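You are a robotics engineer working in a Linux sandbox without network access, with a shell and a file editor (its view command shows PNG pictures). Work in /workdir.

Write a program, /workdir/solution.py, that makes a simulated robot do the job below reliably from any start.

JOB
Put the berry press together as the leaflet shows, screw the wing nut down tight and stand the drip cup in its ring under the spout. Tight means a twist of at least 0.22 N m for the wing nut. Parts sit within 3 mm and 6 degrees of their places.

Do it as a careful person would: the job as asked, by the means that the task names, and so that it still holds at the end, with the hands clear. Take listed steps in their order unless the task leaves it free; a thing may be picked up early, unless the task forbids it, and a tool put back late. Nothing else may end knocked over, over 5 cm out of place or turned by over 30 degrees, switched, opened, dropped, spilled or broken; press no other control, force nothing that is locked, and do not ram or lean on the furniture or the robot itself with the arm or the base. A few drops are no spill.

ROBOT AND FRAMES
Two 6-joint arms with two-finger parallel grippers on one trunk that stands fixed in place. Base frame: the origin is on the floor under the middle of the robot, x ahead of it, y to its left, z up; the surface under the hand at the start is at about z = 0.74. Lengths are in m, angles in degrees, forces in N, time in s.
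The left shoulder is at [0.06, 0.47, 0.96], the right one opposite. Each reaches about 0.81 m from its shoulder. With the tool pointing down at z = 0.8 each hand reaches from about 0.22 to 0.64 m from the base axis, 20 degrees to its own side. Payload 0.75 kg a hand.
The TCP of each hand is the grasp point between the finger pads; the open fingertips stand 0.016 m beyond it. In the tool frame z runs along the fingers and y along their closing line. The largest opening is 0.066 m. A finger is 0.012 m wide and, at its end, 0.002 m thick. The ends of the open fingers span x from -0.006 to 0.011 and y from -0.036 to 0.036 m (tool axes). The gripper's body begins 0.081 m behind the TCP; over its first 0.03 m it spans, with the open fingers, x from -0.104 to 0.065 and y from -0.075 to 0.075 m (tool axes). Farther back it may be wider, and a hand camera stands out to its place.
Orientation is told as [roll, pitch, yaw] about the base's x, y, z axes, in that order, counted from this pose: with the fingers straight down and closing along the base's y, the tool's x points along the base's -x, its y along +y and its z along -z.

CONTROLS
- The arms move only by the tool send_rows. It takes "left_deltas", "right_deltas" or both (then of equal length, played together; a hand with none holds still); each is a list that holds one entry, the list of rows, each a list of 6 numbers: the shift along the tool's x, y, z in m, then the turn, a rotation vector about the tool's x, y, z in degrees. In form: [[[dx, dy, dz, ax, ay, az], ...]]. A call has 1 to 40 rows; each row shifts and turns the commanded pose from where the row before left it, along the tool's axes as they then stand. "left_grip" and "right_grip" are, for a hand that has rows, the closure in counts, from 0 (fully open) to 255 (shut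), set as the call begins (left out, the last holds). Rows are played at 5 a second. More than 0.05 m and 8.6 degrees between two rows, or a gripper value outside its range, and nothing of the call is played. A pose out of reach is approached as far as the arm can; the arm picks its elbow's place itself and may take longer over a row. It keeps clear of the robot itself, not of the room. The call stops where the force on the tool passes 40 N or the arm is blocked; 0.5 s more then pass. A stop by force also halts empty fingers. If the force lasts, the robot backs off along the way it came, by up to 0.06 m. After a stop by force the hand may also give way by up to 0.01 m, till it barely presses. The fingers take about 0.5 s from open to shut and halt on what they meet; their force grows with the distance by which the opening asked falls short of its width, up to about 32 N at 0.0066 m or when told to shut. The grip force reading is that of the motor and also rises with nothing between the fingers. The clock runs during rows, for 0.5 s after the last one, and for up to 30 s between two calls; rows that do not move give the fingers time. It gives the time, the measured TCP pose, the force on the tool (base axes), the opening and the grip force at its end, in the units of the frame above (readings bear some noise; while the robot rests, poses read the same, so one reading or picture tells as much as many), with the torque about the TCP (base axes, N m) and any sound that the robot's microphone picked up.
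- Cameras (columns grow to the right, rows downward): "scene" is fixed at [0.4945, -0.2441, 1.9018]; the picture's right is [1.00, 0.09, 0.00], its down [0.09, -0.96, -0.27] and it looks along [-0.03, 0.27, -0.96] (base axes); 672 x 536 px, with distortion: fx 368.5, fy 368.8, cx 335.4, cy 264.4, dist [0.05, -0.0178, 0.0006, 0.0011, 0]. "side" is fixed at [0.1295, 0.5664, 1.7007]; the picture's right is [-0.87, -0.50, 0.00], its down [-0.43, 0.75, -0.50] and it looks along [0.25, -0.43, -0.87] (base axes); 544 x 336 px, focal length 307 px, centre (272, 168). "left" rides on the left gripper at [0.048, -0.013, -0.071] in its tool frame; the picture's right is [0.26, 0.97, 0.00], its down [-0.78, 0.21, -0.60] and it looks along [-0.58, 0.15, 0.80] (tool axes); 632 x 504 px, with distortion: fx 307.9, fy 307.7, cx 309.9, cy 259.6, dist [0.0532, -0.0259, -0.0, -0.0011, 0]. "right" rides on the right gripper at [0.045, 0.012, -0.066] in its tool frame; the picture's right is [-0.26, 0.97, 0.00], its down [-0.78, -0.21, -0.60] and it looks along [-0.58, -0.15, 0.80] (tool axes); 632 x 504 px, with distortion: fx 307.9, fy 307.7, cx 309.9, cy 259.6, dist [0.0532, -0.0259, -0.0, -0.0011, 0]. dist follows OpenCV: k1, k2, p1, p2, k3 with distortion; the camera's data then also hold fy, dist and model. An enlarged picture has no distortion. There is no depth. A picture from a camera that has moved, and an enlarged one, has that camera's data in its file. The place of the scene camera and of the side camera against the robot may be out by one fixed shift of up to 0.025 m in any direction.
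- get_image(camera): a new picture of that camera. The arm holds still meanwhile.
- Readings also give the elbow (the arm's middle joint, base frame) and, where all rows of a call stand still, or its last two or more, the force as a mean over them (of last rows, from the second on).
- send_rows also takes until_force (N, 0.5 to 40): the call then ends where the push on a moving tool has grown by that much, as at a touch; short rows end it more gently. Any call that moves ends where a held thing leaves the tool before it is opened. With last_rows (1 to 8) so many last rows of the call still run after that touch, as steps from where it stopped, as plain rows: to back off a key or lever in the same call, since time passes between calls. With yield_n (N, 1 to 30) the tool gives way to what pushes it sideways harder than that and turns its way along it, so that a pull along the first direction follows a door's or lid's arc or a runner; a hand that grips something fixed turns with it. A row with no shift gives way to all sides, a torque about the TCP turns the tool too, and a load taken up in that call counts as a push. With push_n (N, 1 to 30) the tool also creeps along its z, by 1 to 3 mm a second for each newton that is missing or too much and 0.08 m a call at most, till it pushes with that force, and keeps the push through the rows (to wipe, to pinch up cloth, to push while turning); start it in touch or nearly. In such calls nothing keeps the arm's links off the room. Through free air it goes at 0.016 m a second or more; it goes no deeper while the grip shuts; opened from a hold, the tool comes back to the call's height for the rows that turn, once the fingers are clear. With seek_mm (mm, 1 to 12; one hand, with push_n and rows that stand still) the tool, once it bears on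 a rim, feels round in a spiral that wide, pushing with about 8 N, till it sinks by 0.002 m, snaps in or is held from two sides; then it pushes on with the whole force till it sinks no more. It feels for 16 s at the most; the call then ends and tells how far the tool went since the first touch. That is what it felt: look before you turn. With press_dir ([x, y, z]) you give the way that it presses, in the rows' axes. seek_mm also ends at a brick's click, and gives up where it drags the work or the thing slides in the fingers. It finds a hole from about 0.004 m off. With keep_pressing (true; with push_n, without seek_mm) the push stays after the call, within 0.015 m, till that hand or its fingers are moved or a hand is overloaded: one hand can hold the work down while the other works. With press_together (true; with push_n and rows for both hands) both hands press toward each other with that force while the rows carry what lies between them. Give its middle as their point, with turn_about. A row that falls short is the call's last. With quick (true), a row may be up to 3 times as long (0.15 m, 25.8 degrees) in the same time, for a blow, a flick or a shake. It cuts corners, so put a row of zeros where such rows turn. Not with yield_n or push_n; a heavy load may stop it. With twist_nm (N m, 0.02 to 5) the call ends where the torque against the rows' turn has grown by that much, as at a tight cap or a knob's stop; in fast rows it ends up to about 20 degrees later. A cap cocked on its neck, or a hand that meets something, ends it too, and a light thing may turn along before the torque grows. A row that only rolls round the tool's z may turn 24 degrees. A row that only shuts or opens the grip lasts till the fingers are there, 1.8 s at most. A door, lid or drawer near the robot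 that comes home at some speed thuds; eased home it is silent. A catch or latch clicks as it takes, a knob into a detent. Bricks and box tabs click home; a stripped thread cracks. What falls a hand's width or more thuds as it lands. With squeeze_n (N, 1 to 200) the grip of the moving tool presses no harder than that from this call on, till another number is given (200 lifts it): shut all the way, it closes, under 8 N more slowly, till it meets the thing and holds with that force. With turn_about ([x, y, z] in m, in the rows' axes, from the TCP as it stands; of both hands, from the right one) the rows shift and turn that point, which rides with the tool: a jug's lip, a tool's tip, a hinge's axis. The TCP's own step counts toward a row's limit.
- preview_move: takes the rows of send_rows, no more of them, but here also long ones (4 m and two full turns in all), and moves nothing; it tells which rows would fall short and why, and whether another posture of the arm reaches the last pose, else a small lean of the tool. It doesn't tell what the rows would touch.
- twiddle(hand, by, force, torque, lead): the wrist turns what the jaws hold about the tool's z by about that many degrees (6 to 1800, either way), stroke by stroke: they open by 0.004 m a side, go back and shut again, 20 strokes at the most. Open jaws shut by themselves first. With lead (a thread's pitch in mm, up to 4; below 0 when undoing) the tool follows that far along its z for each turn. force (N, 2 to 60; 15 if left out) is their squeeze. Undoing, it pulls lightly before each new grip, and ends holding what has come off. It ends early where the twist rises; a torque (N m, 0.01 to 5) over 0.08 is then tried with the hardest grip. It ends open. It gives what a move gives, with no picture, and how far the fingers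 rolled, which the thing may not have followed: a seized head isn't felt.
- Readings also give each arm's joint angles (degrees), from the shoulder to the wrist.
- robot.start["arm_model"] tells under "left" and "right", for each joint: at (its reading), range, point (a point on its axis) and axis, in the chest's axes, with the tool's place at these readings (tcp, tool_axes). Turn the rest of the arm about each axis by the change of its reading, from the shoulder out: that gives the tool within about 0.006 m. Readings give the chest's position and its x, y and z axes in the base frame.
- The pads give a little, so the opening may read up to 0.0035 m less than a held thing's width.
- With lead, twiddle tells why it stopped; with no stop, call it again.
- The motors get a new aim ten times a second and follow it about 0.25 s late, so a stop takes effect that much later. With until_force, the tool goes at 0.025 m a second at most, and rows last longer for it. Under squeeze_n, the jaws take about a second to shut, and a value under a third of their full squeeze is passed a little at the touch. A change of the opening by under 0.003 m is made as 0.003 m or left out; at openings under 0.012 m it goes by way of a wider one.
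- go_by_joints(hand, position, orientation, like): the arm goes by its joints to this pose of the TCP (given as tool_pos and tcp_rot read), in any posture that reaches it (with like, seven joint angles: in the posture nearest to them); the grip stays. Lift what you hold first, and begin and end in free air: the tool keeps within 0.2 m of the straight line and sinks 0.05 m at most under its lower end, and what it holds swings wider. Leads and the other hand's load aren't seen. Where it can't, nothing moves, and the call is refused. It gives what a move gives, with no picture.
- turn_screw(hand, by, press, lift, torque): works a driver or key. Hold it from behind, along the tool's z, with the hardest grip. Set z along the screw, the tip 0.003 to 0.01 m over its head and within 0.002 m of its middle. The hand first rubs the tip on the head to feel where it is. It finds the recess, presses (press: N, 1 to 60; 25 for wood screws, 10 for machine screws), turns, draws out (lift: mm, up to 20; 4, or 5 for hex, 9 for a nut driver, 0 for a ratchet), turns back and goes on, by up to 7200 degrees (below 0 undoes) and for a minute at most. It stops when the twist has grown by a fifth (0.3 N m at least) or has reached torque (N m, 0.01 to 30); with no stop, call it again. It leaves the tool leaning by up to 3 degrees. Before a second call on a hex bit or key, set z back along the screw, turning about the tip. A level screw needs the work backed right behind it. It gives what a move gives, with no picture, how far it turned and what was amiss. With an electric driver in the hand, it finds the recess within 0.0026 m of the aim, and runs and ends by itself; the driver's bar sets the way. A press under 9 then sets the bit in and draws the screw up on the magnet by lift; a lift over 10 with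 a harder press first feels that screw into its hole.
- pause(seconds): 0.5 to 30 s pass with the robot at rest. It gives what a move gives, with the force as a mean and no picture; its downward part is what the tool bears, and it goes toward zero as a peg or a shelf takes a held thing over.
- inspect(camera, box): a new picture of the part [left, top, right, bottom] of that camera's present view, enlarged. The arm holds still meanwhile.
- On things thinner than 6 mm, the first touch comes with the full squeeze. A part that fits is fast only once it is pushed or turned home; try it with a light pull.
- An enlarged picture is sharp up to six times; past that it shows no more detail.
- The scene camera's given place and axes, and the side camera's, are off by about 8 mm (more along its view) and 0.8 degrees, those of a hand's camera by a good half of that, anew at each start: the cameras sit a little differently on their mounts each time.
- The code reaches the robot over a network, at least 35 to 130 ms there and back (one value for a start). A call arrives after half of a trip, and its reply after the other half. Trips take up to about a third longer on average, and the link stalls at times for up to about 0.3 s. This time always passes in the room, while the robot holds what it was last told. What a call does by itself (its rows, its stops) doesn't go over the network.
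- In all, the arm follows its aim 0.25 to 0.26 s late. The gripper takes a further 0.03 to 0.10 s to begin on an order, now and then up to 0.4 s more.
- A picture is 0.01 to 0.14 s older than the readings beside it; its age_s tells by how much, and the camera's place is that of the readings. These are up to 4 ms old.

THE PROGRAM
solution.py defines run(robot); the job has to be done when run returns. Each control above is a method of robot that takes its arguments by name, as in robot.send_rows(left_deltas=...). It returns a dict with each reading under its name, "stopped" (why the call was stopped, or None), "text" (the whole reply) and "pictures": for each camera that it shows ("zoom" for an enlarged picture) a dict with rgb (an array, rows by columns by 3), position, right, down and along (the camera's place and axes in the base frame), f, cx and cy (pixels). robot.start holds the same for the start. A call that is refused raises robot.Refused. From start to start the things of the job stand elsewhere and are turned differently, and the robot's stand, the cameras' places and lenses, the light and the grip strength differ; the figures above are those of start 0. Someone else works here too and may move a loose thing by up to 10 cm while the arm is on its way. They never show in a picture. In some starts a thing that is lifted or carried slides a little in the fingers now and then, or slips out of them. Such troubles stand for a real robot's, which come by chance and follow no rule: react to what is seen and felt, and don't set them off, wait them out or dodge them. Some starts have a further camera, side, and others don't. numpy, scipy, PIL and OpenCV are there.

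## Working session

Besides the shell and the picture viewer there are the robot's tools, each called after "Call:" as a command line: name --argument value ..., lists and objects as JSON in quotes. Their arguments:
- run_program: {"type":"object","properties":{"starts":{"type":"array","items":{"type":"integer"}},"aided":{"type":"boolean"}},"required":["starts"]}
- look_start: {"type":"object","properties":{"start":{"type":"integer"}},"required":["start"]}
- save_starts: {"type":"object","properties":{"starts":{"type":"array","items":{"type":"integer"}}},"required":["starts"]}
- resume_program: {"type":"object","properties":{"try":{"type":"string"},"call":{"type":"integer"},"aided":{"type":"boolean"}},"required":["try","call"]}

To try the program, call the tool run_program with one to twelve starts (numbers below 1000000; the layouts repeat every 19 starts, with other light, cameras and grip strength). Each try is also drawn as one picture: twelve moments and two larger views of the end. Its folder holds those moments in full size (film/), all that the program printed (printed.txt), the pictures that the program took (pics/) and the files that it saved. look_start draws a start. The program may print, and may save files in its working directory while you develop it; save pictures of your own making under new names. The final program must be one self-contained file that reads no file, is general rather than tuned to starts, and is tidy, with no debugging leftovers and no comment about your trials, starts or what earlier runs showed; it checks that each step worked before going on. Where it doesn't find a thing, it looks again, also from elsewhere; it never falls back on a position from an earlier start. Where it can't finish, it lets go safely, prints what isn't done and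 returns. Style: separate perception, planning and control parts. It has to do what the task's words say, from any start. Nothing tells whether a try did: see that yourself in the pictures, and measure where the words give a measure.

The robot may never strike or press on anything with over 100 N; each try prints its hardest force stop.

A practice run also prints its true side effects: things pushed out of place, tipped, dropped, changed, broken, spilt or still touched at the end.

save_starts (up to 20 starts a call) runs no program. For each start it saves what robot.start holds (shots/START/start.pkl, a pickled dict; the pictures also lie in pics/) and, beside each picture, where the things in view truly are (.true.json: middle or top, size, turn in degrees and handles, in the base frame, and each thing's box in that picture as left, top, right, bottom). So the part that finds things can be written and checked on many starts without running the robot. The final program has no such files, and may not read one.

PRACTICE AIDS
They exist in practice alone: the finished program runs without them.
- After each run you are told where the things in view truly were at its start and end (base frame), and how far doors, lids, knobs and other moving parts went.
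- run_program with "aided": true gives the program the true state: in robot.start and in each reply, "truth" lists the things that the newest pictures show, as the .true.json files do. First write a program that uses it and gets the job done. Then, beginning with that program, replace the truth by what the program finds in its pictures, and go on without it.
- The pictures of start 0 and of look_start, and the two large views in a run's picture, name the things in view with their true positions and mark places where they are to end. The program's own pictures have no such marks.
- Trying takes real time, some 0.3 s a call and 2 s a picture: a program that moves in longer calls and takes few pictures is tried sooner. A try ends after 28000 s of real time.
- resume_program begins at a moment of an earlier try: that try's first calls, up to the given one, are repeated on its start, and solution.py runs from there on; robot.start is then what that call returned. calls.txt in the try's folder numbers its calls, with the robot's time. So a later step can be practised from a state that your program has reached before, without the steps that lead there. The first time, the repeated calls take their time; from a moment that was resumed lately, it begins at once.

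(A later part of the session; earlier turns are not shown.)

```bash
cd /workdir; cat src/30_vision.py src/32_mosaic.py; cat dev/dbg.py dev/e_full.py dev/ed.py
```

```text
# ======================================================================================
# Perception: pictures and model fitting
# ======================================================================================

# Colour classes after white balance: ranges of log(R/G), log(G/B) and of the brightness
# relative to the table top. The first two are corrected for the paling of bright colours.
COLOURS = {
    "red": ((0.50, 3.0), (-0.6, 0.7), (0.02, 1.4)),
    "wood": ((0.215, 0.50), (0.325, 0.85), (0.18, 2.2)),
    "tray": ((0.12, 0.26), (0.16, 0.35), (0.25, 1.2)),
    "brown": ((0.235, 0.65), (0.04, 0.37), (0.08, 1.0)),
    "brass": ((0.15, 0.70), (0.80, 4.0), (0.12, 2.0)),
    "pale": ((-0.10, 0.11), (-0.10, 0.20), (0.40, 3.0)),
    "paper": ((-0.10, 0.11), (-0.06, 0.20), (1.15, 3.0)),
    "steel": ((-0.12, 0.30), (-0.12, 0.30), (0.20, 3.0)),
    "black": ((-0.11, 0.13), (-0.11, 0.15), (0.0, 0.52)),
}
ORIENTATIONS = 8


def white_point(rgb):
    """Colour of the grey table top in a picture."""
    pixels = rgb[::3, ::3].reshape(-1, 3).astype(float) + 1
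    tint, level = np.diff(np.log(pixels), axis=1), pixels.mean(1)
    middle, lit = np.zeros(2), level > 0.42 * np.percentile(level, 97)
    for width in (0.2, 0.12, 0.07, 0.05):
        grey = lit & (np.abs(tint - middle).max(1) < width)
        if grey.sum() < 50:
            return np.full(3, np.percentile(level, 75))
        middle = np.median(tint[grey], axis=0)
    colour = np.exp(np.r_[0, np.cumsum(middle)])
    return colour / colour.mean() * np.percentile(level[grey], 40)


def exposed_white(rgb, tint):
    """The table's colour in a picture of a camera whose tint is known but whose exposure varies."""
    pixels = rgb[::3, ::3].reshape(-1, 3) / (tint / tint.mean()) + 1
    level = pixels.mean(1)
    grey = (np.abs(np.diff(np.log(pixels), axis=1)).max(1) < 0.06) & (level > 0.9 * level.mean())
    white = np.percentile(level[grey], 40) if grey.mean() > 0.03 else 1.55 * level.mean()
    return tint / tint.mean() * white


def colour_match(rgb, name):
    """How well white-balanced colours fit a class, from 0 to 1."""
    log, level = np.log(rgb + 0.03), (rgb[..., 0] + rgb[..., 1] + rgb[..., 2]) / 3
    gain = 0.7 + 0.55 * level
    values = (gain * (log[..., 0] - log[..., 1]), gain * (log[..., 1] - log[..., 2]), level)
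    match = 1.0
    for value, (low, high), soft in zip(values, COLOURS[name], (0.05, 0.07, 0.08)):
        match = match * np.clip(np.minimum(value - low, high - value) / soft + 0.5, 0, 1)
    return match


class View:
    """One picture with its camera. T takes the camera's axes to the base frame."""

    def __init__(self, picture, white, T=None, blur=0.7):
        self.raw = picture["rgb"]
        self.height, self.width = self.raw.shape[:2]
        self.rgb = cv2.GaussianBlur(self.raw.astype(np.float32) / np.float32(white), (0, 0), blur)
        self.focal = np.array([picture["f"], picture.get("fy", picture["f"])], float)
        self.centre = np.array([picture["cx"], picture["cy"]], float) - 0.5
        self.dist = np.array(picture.get("dist", np.zeros(5)), float)
        self.T = camera_frame(picture) if T is None else T
        self.usable = np.ones((self.height, self.width), bool)
        self._maps = {}

    @property
    def eye(self):
        return self.T[:3, 3]

    def depth(self, points):
        return (points - self.eye) @ self.T[:3, 2]

    def project(self, points):
        local = (np.asarray(points) - self.eye) @ self.T[:3, :3]
        depth = np.maximum(local[..., 2], 1e-4)
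        x, y = local[..., 0] / depth, local[..., 1] / depth
        k1, k2, p1, p2, k3 = self.dist
        r2 = np.minimum(x * x + y * y, 2.2)
        gain = 1 + r2 * (k1 + r2 * (k2 + r2 * k3))
        bent = np.stack([x * gain + 2 * p1 * x * y + p2 * (r2 + 2 * x * x),
                         y * gain + 2 * p2 * x * y + p1 * (r2 + 2 * y * y)], -1)
        return bent * self.focal + self.centre

    def rays(self, pixels):
        flat = (np.reshape(pixels, (-1, 1, 2)) - self.centre) / self.focal
        flat = cv2.undistortPoints(flat, np.eye(3), self.dist)[:, 0]
        return unit(np.c_[flat, np.ones(len(flat))] @ self.T[:3, :3].T)

    def at_height(self, pixels, z):
        rays = self.rays(pixels)
        return self.eye + rays * ((z - self.eye[2]) / np.minimum(rays[:, 2], -1e-3))[:, None]

    def scale(self, point):
        """Pixels per metre at a point."""
        return self.focal[0] / max(self.depth(point), 0.01)

    def shows(self, pixels, margin=2):
        u, v = np.rint(np.clip(np.moveaxis(pixels, -1, 0), -1e5, 1e5)).astype(int)
        inside = (u >= margin) & (v >= margin) & (u < self.width - margin) & (v < self.height - margin)
        return inside & self.usable[np.clip(v, 0, self.height - 1), np.clip(u, 0, self.width - 1)]

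    def sample(self, image, pixels):
        return cv2.remap(image, np.float32(pixels), None, cv2.INTER_LINEAR, borderMode=cv2.BORDER_REPLICATE)

    def window(self, point, half, resolution):
        """A small square view that looks straight at a point, and its pixels' places in this one."""
        R = turn_between(self.T[:3, 2], point - self.eye) @ self.T[:3, :3]
        size, focal = 2 * half + 1, resolution * np.linalg.norm(point - self.eye)
        line = (np.arange(2 * size) - size + 0.5) / (2 * focal)
        points = self.eye + np.dstack([*np.meshgrid(line, line), np.ones((2 * size, 2 * size))]) @ R.T
        pixels = np.float32(self.project(points))
        rgb, pixels = (cv2.resize(image, (size, size), interpolation=cv2.INTER_AREA)
                       for image in (self.sample(self.rgb, pixels), pixels))
        window = View(dict(rgb=rgb, f=focal, cx=size / 2, cy=size / 2), 1, frame(self.eye, R), blur=0.4)
        window.usable = self.shows(pixels)
        return window, pixels

    def outline(self, shape, T):
        """Mask of the pixels that the hulls of a shape's solids cover."""
        mask = np.zeros((self.height, self.width), np.uint8)
        for solid in shape.solids:
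            corners = apply(T, solid.corners)
            if self.depth(corners).min() > 0.01:
                cv2.fillConvexPoly(mask, cv2.convexHull(np.int32(self.project(corners).round())), 1)
        return mask > 0

    def colour_map(self, name):
        if name not in self._maps:
            self._maps[name] = colour_match(self.rgb, name).astype(np.float32)
        return self._maps[name]

    def edge_maps(self):
        """For each edge direction, how near each pixel is to such an edge (0 to 1)."""
        if "edges" not in self._maps:
            level = self.rgb.mean(2) + 0.08
            mix = np.float32([[1 / 3, 1 / 3, 1 / 3], [1, -1, 0], [0, 1, -1]])
            channels = self.rgb @ mix.T
            gx, gy = (cv2.Sobel(channels, cv2.CV_32F, i, 1 - i) / (4 * level[..., None]) for i in (1, 0))
            xx, xy, yy = (gx * gx).sum(2), (gx * gy).sum(2), (gy * gy).sum(2)
            size = np.sqrt(np.hypot(xx - yy, 2 * xy))
            strength = np.clip((size - 0.03) / (size + 0.05), 0, 1) * self.usable
            direction = np.arctan2(2 * xy, xx - yy)
            self._maps["edges"] = np.stack([
                cv2.GaussianBlur(strength * np.maximum(np.cos(direction - k * 2 * math.pi / ORIENTATIONS), 0) ** 2,
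                                 (0, 0), 1.0) for k in range(ORIENTATIONS)]).astype(np.float32)
        return self._maps["edges"]


def camera_frame(picture):
    axes = np.array([picture["right"], picture["down"], picture["along"]], float).T
    return frame(picture["position"], Rotation.from_matrix(axes).as_matrix())


class Contour:
    """The edge points of a shape that a view can see, with their normals in the picture.

    A normal points off the shape at an outline and toward the darker face at a crease.
    """

    def __init__(self, view, shape, T, others=(), most=400):
        eye = apply(inverse(T), view.eye)
        rows = shape.edges(eye)
        to_eye = unit(eye - rows[:, :3])
        facing = np.c_[(rows[:, 6:9] * to_eye).sum(1), (rows[:, 9:12] * to_eye).sum(1)]
        light = np.c_[rows[:, 6:9] @ T[2, :3], rows[:, 9:12] @ T[2, :3]]
        crease = facing.min(1) > 0
        faint = (np.abs(light[:, 0] - light[:, 1]) < 0.45) | (facing.min(1) < 0.06)
        keep = (facing.max(1) > 0) & ~(crease & faint)
        lengths = keep * np.linalg.norm(np.cross(rows[:, 3:6], to_eye), axis=1)
        keep &= np.diff(np.floor(np.cumsum(np.minimum(1.25 * lengths, 1))), prepend=0) > 0
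        self.possible = max(keep.sum(), 1)
        world = apply(T, rows[:, :3])
        keep &= (view.depth(world) > 0.01) & view.shows(view.project(world), 4)
        index = np.flatnonzero(keep)
        lifted = apply(T, rows[index, :3] + 0.35 * MM * (rows[index, 6:9] + rows[index, 9:12] + to_eye[index]))
        for solid, place in ((shape, T), *others):
            back = inverse(place)
            clear = ~solid.blocks_view(apply(back, lifted), apply(back, view.eye))
            index, lifted = index[clear], lifted[clear]
        self.seen = len(index)
        if len(index) > most:
            index = index[np.linspace(0, len(index) - 1, most).astype(int)]
        rows, facing, light, self.crease = rows[index], facing[index], light[index], crease[index]
        first = np.where(self.crease, light[:, 0] > light[:, 1], facing[:, 0] > facing[:, 1])
        own = np.where(first[:, None], rows[:, 6:9], rows[:, 9:12])
        other = np.where(first[:, None], rows[:, 9:12], rows[:, 6:9])
        self.on_top = np.where(first, light[:, 0], light[:, 1]) > 0.8
        self.colours = [(name, rows[:, 12] == k) for k, name in enumerate(shape.colours)]
        self.local, self.points = rows[:, :3], apply(T, rows[:, :3])
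        self.pixels = view.project(self.points)
        tangent = unit(view.project(apply(T, self.local + 1e-4 * rows[:, 3:6])) - self.pixels)
        self.normals = np.c_[-tangent[:, 1], tangent[:, 0]]
        off_face = other + own * np.where(self.crease, -(own * other).sum(1), 1)[:, None]
        outward = view.project(apply(T, self.local + 1e-4 * off_face)) - self.pixels
        self.normals *= np.where((outward * self.normals).sum(1) < 0, -1, 1)[:, None]

    def __len__(self):
        return len(self.points)

    def jacobian(self, view, origin):
        """Motion of each point along its normal, in pixels, per step of the shape."""
        rate = np.stack([((view.project(self.points + 1e-5 * axis) - self.pixels) * self.normals).sum(1)
                         for axis in np.eye(3)], 1) / 1e-5
        return np.c_[rate, np.cross(self.points - origin, rate)]

    def candidates(self, view, reach):
        """Offsets and weights of the picture's edges along each normal."""
        steps = np.arange(-reach - 4, reach + 5)
        line = self.pixels[:, None] + steps[:, None] * self.normals[:, None]
        across = 1.3 * np.c_[-self.normals[:, 1], self.normals[:, 0]][:, None]
        rgb = sum(view.sample(view.rgb, line + side * across) for side in (-1, 0, 1)) / 3
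        change, mean = rgb[:, 2:] - rgb[:, :-2], (rgb[:, 2:] + rgb[:, :-2]) / 2 + 0.06
        level = mean.mean(2)
        darker = -change.mean(2) / level
        tint = np.linalg.norm(change + darker[..., None] * mean, axis=2) / level
        size = np.hypot(darker, 2.5 * tint) * level
        before, here, after = size[:, 1:-3], size[:, 2:-2], size[:, 3:-1]
        contrast = here / level[:, 2:-2]
        match = np.zeros(rgb.shape[:2])
        for name, chosen in self.colours:
            match[chosen] = colour_match(rgb[chosen], name)
        inner, outer = np.maximum(match[:, :-6], match[:, 1:-5]), np.maximum(match[:, 5:-1], match[:, 6:])
        wrong_way = np.where(darker[:, 2:-2] < 0, outer, 0) * np.where(self.crease | self.on_top, 0.85, 0.2)[:, None]
        weight = np.clip((contrast - 0.02) / (contrast + 0.05), 0, 1) * (0.15 + 0.85 * inner) * (1 - wrong_way)
        weight *= np.where(self.crease[:, None], 0.3 + 0.7 * outer, 1 - 0.3 * outer)
        weight *= (here > before) & (here >= after) & view.shows(line[:, 3:-3])
        offset = steps[3:-3] + 0.5 * (after - before) / np.maximum(2 * here - before - after, 1e-6)
        best = np.argsort(-weight, axis=1)[:, :3 + reach // 4]
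        return np.take_along_axis(offset, best, 1), np.take_along_axis(weight, best, 1)


class Fit:
    """Result of fitting a shape to a picture."""

    def __init__(self, T, cov, quality=0.0, seen=0.0, support=0.0):
        self.T, self.cov, self.quality, self.seen, self.support = T, cov, quality, seen, support
        self.merit = quality * min(1.0, 0.4 + 0.8 * seen)

    def sigma(self):
        return np.sqrt(np.diag(self.cov))


def emphasis(J, information):
    """Weights of the contour points that let a short edge, which alone pins down some motion, count like a long one."""
    leverage = ((J @ np.linalg.inv(J.T @ J * (50 / len(J)) + information)) * J).sum(1)
    return 0.4 / len(J) + 0.6 * leverage / leverage.sum()


def best_step(J, offsets, weights, cov, mean, reach):
    """Random search for the step that puts the most contour points on edges."""
    random = np.random.default_rng(0)
    grid = np.arange(-reach - 1, reach + 2)
    information, middle, width = np.linalg.inv(cov), mean, cov
    best, shares = np.zeros(6), emphasis(J, information)
    for blur in (0.3 * reach, 0.2 * reach, 0.13 * reach, 0.08 * reach):
        table = (weights[..., None] * np.exp(-0.5 * ((grid - offsets[..., None]) / max(blur, 1.0)) ** 2)).max(1)
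        table[:, [0, -1]] = 0
        steps = np.vstack([best, middle + random.standard_normal((500, 6)) @ np.linalg.cholesky(width).T])
        cells = np.clip(np.rint(steps @ J.T) + reach + 1, 0, len(grid) - 1).astype(int)
        away = steps - mean
        score = table[np.arange(len(J)), cells] @ shares - 0.003 * ((away @ information) * away).sum(1)
        elite = steps[np.argsort(-score)[:30]]
        best, middle, width = elite[0], elite[:10].mean(0), np.cov(elite.T) + 0.01 * cov
    return best


def refine(view, shape, T, cov, others=(), start=None, reach=None):
    """Fits a shape's edges to the picture, given a prior pose T and its covariance."""
    prior, information = T, np.linalg.inv(cov)
    T = T if start is None else start
    fit = Fit(T, cov)
    for stage, widths in enumerate(((2.5, 1.8), (1.8, 1.3, 1.0), (1.0, 0.8, 0.8))):
        contour = Contour(view, shape, T, others, 200 if stage == 0 else 400)
        if len(contour) < 12:
            return Fit(prior, cov)
        J, mean = contour.jacobian(view, T[:3, 3]), step_between(T, prior)
        doubt = np.percentile(np.sqrt(((J @ cov) * J).sum(1)), 80)
        span = int(np.clip(2.5 * doubt if reach is None else reach, 4, 30)) if stage == 0 else 4
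        offsets, weights = contour.candidates(view, span)
        step = np.zeros(6)
        if span > 4:
            narrowed = cov * min(1.0, (span / (2.5 * doubt)) ** 2)
            step = best_step(J, offsets, weights, narrowed, mean if start is None else step, span)
        trust = min(1.0, 50 / len(contour)) / 0.5 ** 2
        for width in widths:
            support = weights * np.exp(-0.5 * ((offsets - (J @ step)[:, None]) / width) ** 2)
            target = np.take_along_axis(offsets, support.argmax(1)[:, None], 1)[:, 0]
            weighted = J.T * (support.max(1) * trust)
            total = weighted @ J + information
            step = np.linalg.solve(total, weighted @ target + information @ mean)
        T = moved(T, step)
        errors, strengths = np.abs(offsets - (J @ step)[:, None]), np.minimum(weights / 0.4, 1)
        fit = Fit(T, np.linalg.inv(total), (strengths * (errors < 1.2)).max(1).mean(), contour.seen / contour.possible,
                  (strengths / (1 + (errors / 1.5) ** 3)).max(1) @ emphasis(J, information))
    return fit


def thorough_fit(view, shape, T, cov, others=(), start=None, reach=None, hops=12):
    """Refines a pose, then hops along the directions that the picture pins down least, in case a better fit lies there."""
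    random, information = np.random.default_rng(0), np.linalg.inv(cov)

    def rated(fit):
        away = step_between(T, fit.T)
        fit.merit = fit.support * min(1.0, 0.4 + 0.8 * fit.seen) - 0.003 * min(away @ information @ away, 30)
        return fit

    best = rated(refine(view, shape, T, cov, others, start, reach))
    for hop in range(hops):
        loose = np.linalg.inv(0.5 * information + np.linalg.inv(best.cov) / (100, 400, 1600)[hop % 3])
        step = np.linalg.cholesky(loose) @ random.standard_normal(6) * (hop < hops - 1)
        fit = rated(refine(view, shape, T, cov, others, moved(best.T, step), 7))
        best = fit if fit.merit > best.merit else best
    return best


def slide_search(view, shape, poses, radius, others=(), worth=None, resolution=550):
    """Slides the contour of each pose over the picture; returns (score, pose) pairs, best first.

    The poses lie close together and slide level. worth weighs the picture's pixels.
    """
    middle = np.mean([apply(T, shape.middle) for T in poses], axis=0)
    reach, half = int(radius * resolution) + 1, int((radius + 1.3 * shape.radius) * resolution) + 8
    window, source = view.window(middle, half, resolution)
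    weight = 1.0 if worth is None else view.sample(worth, source)
    size = (2 * reach + 1,) * 2
    edges, colours = (sliding_window_view(maps, size, axis=(1, 2)) for maps in (
        window.edge_maps(), np.stack([window.colour_map(name) * weight for name in shape.colours])))
    remoteness = 0.03 * (np.square(np.indices(size) - reach)).sum(0) / reach ** 2
    results = []
    for T in poses:
        contour = Contour(window, shape, T, others, 64)
        if len(contour) < 12:
            continue

        def at(offset):
            corner = np.rint(contour.pixels + offset * contour.normals).astype(int) - reach
            return np.clip(corner, 0, window.width - size[0]).T[::-1]

        bins = np.rint(np.arctan2(*contour.normals.T[::-1]) * ORIENTATIONS / math.pi).astype(int) % ORIENTATIONS
        kinds = np.argmax([chosen for _, chosen in contour.colours], axis=0)
        inside, outside = colours[(kinds, *at(-1.3))], colours[(kinds, *at(2.2))]
        outside[~contour.crease] = 1 - outside[~contour.crease]
        edge = edges[(bins, *at(0))]
        score = (0.2 * edge + inside * (0.8 * edge + 0.25 * outside)).mean(0)
        score *= min(1.0, 0.5 + 0.7 * contour.seen / contour.possible)
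        row, column = np.unravel_index(np.argmax(score - remoteness), size)
        point = apply(T, shape.middle)
        place = window.at_height(window.project(point) + [column - reach, row - reach], point[2])[0]
        results.append((score[row, column], shifted(T, place - point)))
    return sorted(results, key=lambda pair: -pair[0])
def overhead_picture(wide, tiles, scale=1250):
    """Joins enlarged pictures of the scene camera into one that looks straight down on the table."""
    whole = View(wide, np.ones(3))
    eye, size = whole.eye, np.array([1.7, 0.8]) * scale
    width, height = size.astype(int)
    picture = dict(rgb=np.zeros((height, width, 3), np.uint8), position=eye, right=-Y, down=-X, along=-Z,
                   f=scale * (eye[2] - TABLE_Z), cx=(0.85 - eye[1]) * scale, cy=(0.92 - eye[0]) * scale)
    grid = np.stack(np.meshgrid(np.arange(4.5, width, 10), np.arange(4.5, height, 10)), -1)
    table = View(picture, np.ones(3)).at_height(grid, TABLE_Z).reshape(*grid.shape[:2], 3)

    def pixels_in(view):
        return cv2.resize(np.float32(view.project(table)), (width, height), interpolation=cv2.INTER_LINEAR)

    base = whole.sample(np.float32(whole.raw), pixels_in(whole))
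    total, weights = base * 1e-3, np.full((height, width), 1e-3, np.float32)
    for tile in tiles:
        view = View(tile, np.ones(3))
        u, v = cv2.split(pixels_in(view))
        weight = np.clip(np.minimum(np.minimum(u, view.width - 1 - u), np.minimum(v, view.height - 1 - v)), 0, 20)
        x, y, w, h = cv2.boundingRect(np.uint8(weight > 0))
        if min(w, h) > 20:
            part = np.s_[y:y + h, x:x + w]
            rgb = view.sample(np.float32(view.raw), np.dstack([u[part], v[part]]))
            gain = np.median(((base[part] + 2) / (rgb + 2))[::4, ::4][weight[part][::4, ::4] > 0], axis=0)
            total[part] += rgb * gain * weight[part][..., None]
            weights[part] += weight[part]
    picture["rgb"] = np.uint8(np.clip(total / weights[..., None], 0, 255))
    return picture
import pickle, time, os
DBG=dict(n=0,t0=time.time(),truth=None,live=os.path.basename(os.getcwd())!='workdir',calls=0)
def r1(v,k=1000,d=1): return np.round(np.asarray(v,float)*k,d).tolist()
def rs(s): return f'{r1(s[:3])}mm {r1(s[3:],1/DEG)}deg'
def log(*a): print(f"[{time.time()-DBG['t0']:.0f} c{DBG['calls']}]",*a,flush=True,file=open('log.txt','a') if DBG['live'] else None)
def snap(tag,view,items,others=()):
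    if not DBG['live']: return
    DBG['n']+=1; im=np.ascontiguousarray(view.raw[:,:,::-1])
    for shape,T in items:
        c=Contour(view,shape,T,others,700)
        for p,cr in zip(c.pixels,c.crease): cv2.circle(im,(int(p[0]*8),int(p[1]*8)),6,(255,255,0) if cr else (0,255,0),-1,cv2.LINE_AA,3)
    s=f"{DBG['n']} c{DBG['calls']} {tag}"; cv2.putText(im,s,(4,18),0,.6,(0,0,0),4); cv2.putText(im,s,(4,18),0,.6,(0,255,255),1)
    cv2.imwrite(f"s{DBG['n']:03d}.jpg",im,[1,85])
def keep(tag,**k):
    if DBG['live']: pickle.dump(k,open(f"k{DBG['calls']:04d}_{tag}.pkl",'wb'))
class Spy:
    def __init__(s,robot): s.r=robot; s.start=robot.start; s.Refused=robot.Refused
    def __getattr__(s,name):
        def f(**k):
            DBG['calls']+=1; r=getattr(s.r,name)(**k)
            if r.get('truth'): DBG['truth']=r['truth']
            return r
        return f
NAME={k.name:k for k in KINDS}; NAME['basket stave']=STAVE; NAME['steel hoop']=HOOP
def describe(chain):
    f=lambda T:f"{math.copysign(angle_between(T[:3,2],-Z),T[2,0])/DEG:.0f}"
    def one(h):
        s=h.site; n=('at'+str(r1(s.middle[:2],100,0)).replace('.0','').replace(' ','') if isinstance(s,Item) else s.name.replace('stave ','S')[:5] if s.name else ('lie' if s.seat[2,2]<.5 else 'spot')+str(r1(s.seat[:2,3],100,0)).replace('.0','').replace(' ',''))
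        return f"{n}:{h.hand[0]} {h.cost:.1f} w{h.width*1000:.0f}z{apply(h.grasp,PAD)[2]*1000:.0f} t{f(h.tool(h.pose))}"+(f" sk{h.skew/DEG:.0f}" if h.skew else '')+f" o{h.opening*1000:.0f}"+(' up' if h.room@h.tool(h.pose)[:3,2]>-.999 else '')
    return ' > '.join(one(h) for h in chain)
def true_of(kind,point):
    c=[t for t in DBG['truth'] or [] if NAME[t['name']] is kind]
    return min(c,key=lambda t:np.linalg.norm(point-t['centre'])) if c else None
def check_truth(job,part,tag,T=None):
    T=part.T if T is None else T; m=apply(T,part.shape.middle); t=true_of(part.kind,m)
    if t: log('  TRUE',tag,'est-true',r1(m-t['centre']),'tilt',round(angle_between(T[:3,2],Z)/DEG,1),t['tilt'],'dyaw',round(wrap(heading(T)/DEG-t['yaw'],180),1) if part.kind.fold else '')
class Pk(pickle.Pickler):
    def persistent_id(s,o):
        if isinstance(o,Spy): return 'robot'
        if isinstance(o,(type,Shape,Kind)):
            for k in KINDS:
                if o is k.shape: return 'shape:'+k.name
            for n,v in globals().items():
                if v is o and getattr(o,'__module__',__name__)==__name__: return n
class Upk(pickle.Unpickler):
    def persistent_load(s,n): return s.robot if n=='robot' else NAME[n[6:]].shape if n.startswith('shape:') else globals()[n]
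def checkpoint(job,tag='',**extra):
    if not DBG['live']: return
    with open(f"ck{DBG['calls']:04d}_{str(tag).replace(' ','_')}.pkl",'wb') as f: Pk(f).dump((job,extra,DBG['calls']))
def restore(path,robot):
    u=Upk(open(path,'rb')); u.robot=robot; job,extra,DBG['calls']=u.load(); return job,extra
def check_creep(arm,pic):
    d=step_between(arm.read_pose@arm.given_camera,camera_frame(pic))
    DBG['pic']=pic
    if np.linalg.norm(d[:3])>.35*MM: log('  creep',rs(d))
def off(arm,seat): return rs(step_between(np.eye(4),inverse(seat)@arm.pose@inverse(arm.grasp)))
def keep_look(job,arm,v,press,move):
    P=arm.pose@inverse(arm.grasp); T=job.world.press if press is None else press.T
    if DBG.get('keep'): keep('look',raw=v.raw,pic={k:x for k,x in DBG['pic'].items() if k!='rgb'},T=v.T,pose=arm.pose,P=P,press=T,kind=move.part.kind.name,truth=DBG['truth'],opening=arm.opening,tint=job.eyes.tints[arm.name])
    snap('look',v,[(PRESS,T),(move.part.shape,P)],job.eyes.hiding(arm,[job.world.press_item,move.part]))
def run(robot):
    DBG['keep']=True
    Job(Spy(robot)).assemble()
import glob
def P(p): return p if '/' in p else glob.glob(f'/workdir/src/{p}*')[0]
def sub(p,a,b,n=1):
    p=P(p); s=open(p).read(); assert a in s,(p,a); open(p,'w').write(s.replace(a,b) if n==0 else s.replace(a,b,n))
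def cut(p,a,b,new):
    p=P(p); s=open(p).read(); i=s.index(a); j=s.index(b,i+1) if b else len(s); open(p,'w').write(s[:i]+new+s[j:])
```

```bash
cd /workdir; cat dev/plan.py dev/pa.sh dev/why.py dev/top.py dev/worlds.py dev/m.py; ls runs/021_start9 | grep -v '^s[0-9]' | grep -v '^k0'
```

```text
import sys,time; sys.path.insert(0,'dev')
from det import *
st=pickle.load(open('shots/0/start.pkl','rb')); KIN={h:Kinematics(st['arm_model'][h],st['chest position']) for h in HANDS}
def load(s):
    d=pickle.load(open(f'dev/world{s}.pkl','rb')); w=World(Calibration(np.eye(4),d['press']))
    w.fixtures=[Item(sh,T) for sh,T in zip((RACK,TRAY,LEAFLET),d['fix'])]; w.parts=[Item(NAME[n].shape,T,NAME[n]) for n,T in d['parts']]
    w.note_extent(); return w
if __name__=='__main__':
  lim=float(sys.argv[2]) if len(sys.argv)>2 else 4
  for s in eval(sys.argv[1]):
    w=load(s); P=Planner(w,KIN); out=[]; t=time.time(); n=0
    for step in leaflet_goals(w.press):
        for goal in P.hardest_first(step):
            for k in range(4):
                parts=[q for q in w.parts if q.kind is goal.kind and not q.placed]; t0=time.time()
                c=P.plan(parts,goal) if parts else None
                if c is None: out.append(f'  **{goal.name} NONE {[np.round(q.middle,2).tolist() for q in parts]} {time.time()-t0:.0f}s'); break
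                n+=1
                if max(h.cost for h in c)>lim or len(c)>4 or time.time()-t0>8: out.append('  '+describe(c)+f' {time.time()-t0:.0f}s')
                part=c[0].site; part.T=c[1].pose
                if c[1].site is goal: part.placed=True; goal.part=part; break
    print(s,f'{time.time()-t:.0f}s moves',n,*('\n'+o for o in out),flush=True)
export OMP_NUM_THREADS=1; cd /workdir; python3 dev/build.py
(timeout 560 python3 dev/plan.py "range(0,19,2)" $1 > /tmp/p1 2>&1 & timeout 560 python3 dev/plan.py "range(1,19,2)" $1 > /tmp/p2 2>&1; wait); cat /tmp/p1 /tmp/p2
import sys; sys.path.insert(0,'dev')
from plan import *
import collections
def upto(s,name):
    w=load(s); P=Planner(w,KIN)
    for g in itertools.chain(*leaflet_goals(w.press)):
        if g.name.startswith(name): return w,P,g
        q=min((q for q in w.parts if q.kind is g.kind and not q.placed),key=lambda q:min(np.linalg.norm(q.middle-k.shoulder) for k in KIN.values())); q.T=g.seat; q.placed=True; g.part=q
def why(H,w,P,without):
    c=collections.Counter(); best={}
    for n in range(len(H.cost)):
        h=H.confirm(n)
        if h.cost<NEVER: key=(h.hand,'ok')
        else:
            pts,r=arm_at(KIN[h.hand],[h.tool(h.pose)],h.width+9*MM); worst=(clearance(pts,r,[])[0],'table')
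            for it in P.obstacles(without):
                d=it.distance(pts[0])-r
                if d.min()<worst[0]: worst=(d.min(),(it.kind.name if it.kind else 'press' if it.shape is PRESS_BULK else 'fix')+' ball '+str(np.round(apply(inverse(h.tool(h.pose)),pts[0][d.argmin()])*1000).astype(int).tolist()))
            key=(h.hand,worst[1].split(' ball')[0] if worst[0]<.002 else 'way')
            if key not in best or worst[0]>best[key][0]: best[key]=(round(worst[0]*1000,1),worst[1],round(angle_between(h.tool(h.pose)[:3,2],-Z)/DEG))
        c[key]+=1
    print('  ',{k:(v,best.get(k)) for k,v in c.items()})
if __name__=='__main__':
  for s,name in eval(sys.argv[1]):
    w,P,g=upto(s,name); parts=[q for q in w.parts if q.kind is g.kind and not q.placed]
    print(s,name,[r1(q.middle,1,3) for q in parts],[[round(float(np.linalg.norm((q.middle-k.shoulder)[:2])),3) for k in KIN.values()] for q in parts], round(heading(parts[0].T)/DEG))
    why(P.takes(parts),w,P,parts); why(P.puts([g],P.obstacles(parts)),w,P,parts)
import sys; sys.path.insert(0,'dev')
from plan import *
def top(w,marks=(),S=420,title=''):
    im=np.full((int(S*.75),int(S*1.5),3),235,np.uint8)
    P=lambda p:np.int32(np.c_[(.75-np.atleast_2d(p)[:,1])*S,(.9-np.atleast_2d(p)[:,0])*S]*8)
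    col={'sieve disc':(120,120,120),'stave':(0,110,220),'hoop':(90,90,90),'press plate':(0,170,230),'spacer block':(20,50,100),'thrust washer':(0,200,200),'wing nut':(0,0,0),'drip cup':(200,120,0)}
    for it in [TRUNK]+w.items():
        for so in it.shape.solids:
            h=cv2.convexHull(P(apply(it.T,so.corners))); c=col[it.kind.name] if it.kind else (150,150,170)
            cv2.fillPoly(im,[h],c,cv2.LINE_AA,3) if it.kind and it.kind is not HOOP else cv2.polylines(im,[h],True,c,1,cv2.LINE_AA,3)
    for y in (.47,-.47):
        for r in (.597,.70,.76): cv2.circle(im,tuple(P([.06,y])[0]),int(r*S*8),(120,200,120),1,cv2.LINE_AA,3)
    for m in marks: cv2.circle(im,tuple(P(m)[0]),12,(255,0,255),-1,cv2.LINE_AA,3)
    cv2.putText(im,title,(4,22),0,.8,(0,0,255),2); return im
if __name__=='__main__':
    ims=[top(load(s),title=str(s)) for s in eval(sys.argv[1])]; ims+=[ims[0]*0]*(-len(ims)%3)
    cv2.imwrite('/tmp/v.jpg',np.vstack([np.hstack(ims[i:i+3]) for i in range(0,len(ims),3)]),[1,90])
import sys,time; sys.path.insert(0,'dev')
from det import *
for s in eval(sys.argv[1]):
    p,truth,wide=pickle.load(open(f'dev/mos{s}.pkl','rb')); v,w=survey(p)
    d=np.median([min((q.middle-t['centre'] for q in w.parts if q.kind is NAME[t['name']]),key=np.linalg.norm) for t in truth],0); d[2]=0
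    pickle.dump(dict(press=shifted(w.press,-d),fix=[shifted(i.T,-d) for i in w.fixtures],parts=[(q.kind.name,shifted(q.T,-d)) for q in w.parts]),open(f'dev/world{s}.pkl','wb'))
# montage of snaps: m.py run first last [cols] [scale]
import sys,glob,cv2,numpy as np
d=glob.glob(f'/workdir/runs/{sys.argv[1]}*')[0]
ids=eval(sys.argv[2]); cols=int(sys.argv[3]) if len(sys.argv)>3 else 3; k=float(sys.argv[4]) if len(sys.argv)>4 else 1
ims=[cv2.imread(f'{d}/s{i:03d}.jpg') for i in ids]; ims=[i for i in ims if i is not None]
W,H=int(632*k),int(504*k)
def fit(i):
    s=min(W/i.shape[1],H/i.shape[0]); i=cv2.resize(i,None,fx=s,fy=s,interpolation=cv2.INTER_AREA if s<1 else cv2.INTER_CUBIC)[:H,:W]; o=np.zeros((H,W,3),np.uint8); o[:i.shape[0],:i.shape[1]]=i; return o
ims=[fit(i) for i in ims]; ims+=[ims[0]*0]*(-len(ims)%cols)
cv2.imwrite('/tmp/v.jpg',np.vstack([np.hstack(ims[i:i+cols]) for i in range(0,len(ims),cols)]),[1,90])
calls.txt
ck0032_ready.pkl
ck0050_sieve_disc.pkl
ck0115_stave_4.pkl
ck0148_stave_5.pkl
ck0179_stave_3.pkl
ck0208_stave_2.pkl
ck0238_stave_8.pkl
ck0273_None.pkl
ck0299_stave_1.pkl
ck0331_stave_7.pkl
ck0362_stave_6.pkl
ck0393_hoop.pkl
ck0425_press_plate.pkl
ck0465_lower_spacer_block.pkl
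ck0499_upper_spacer_block.pkl
ck0532_thrust_washer.pkl
ck0546_before_nut.pkl
ck0563_drip_cup.pkl
film
film.png
log.txt
pics
printed.txt
solution.py
```

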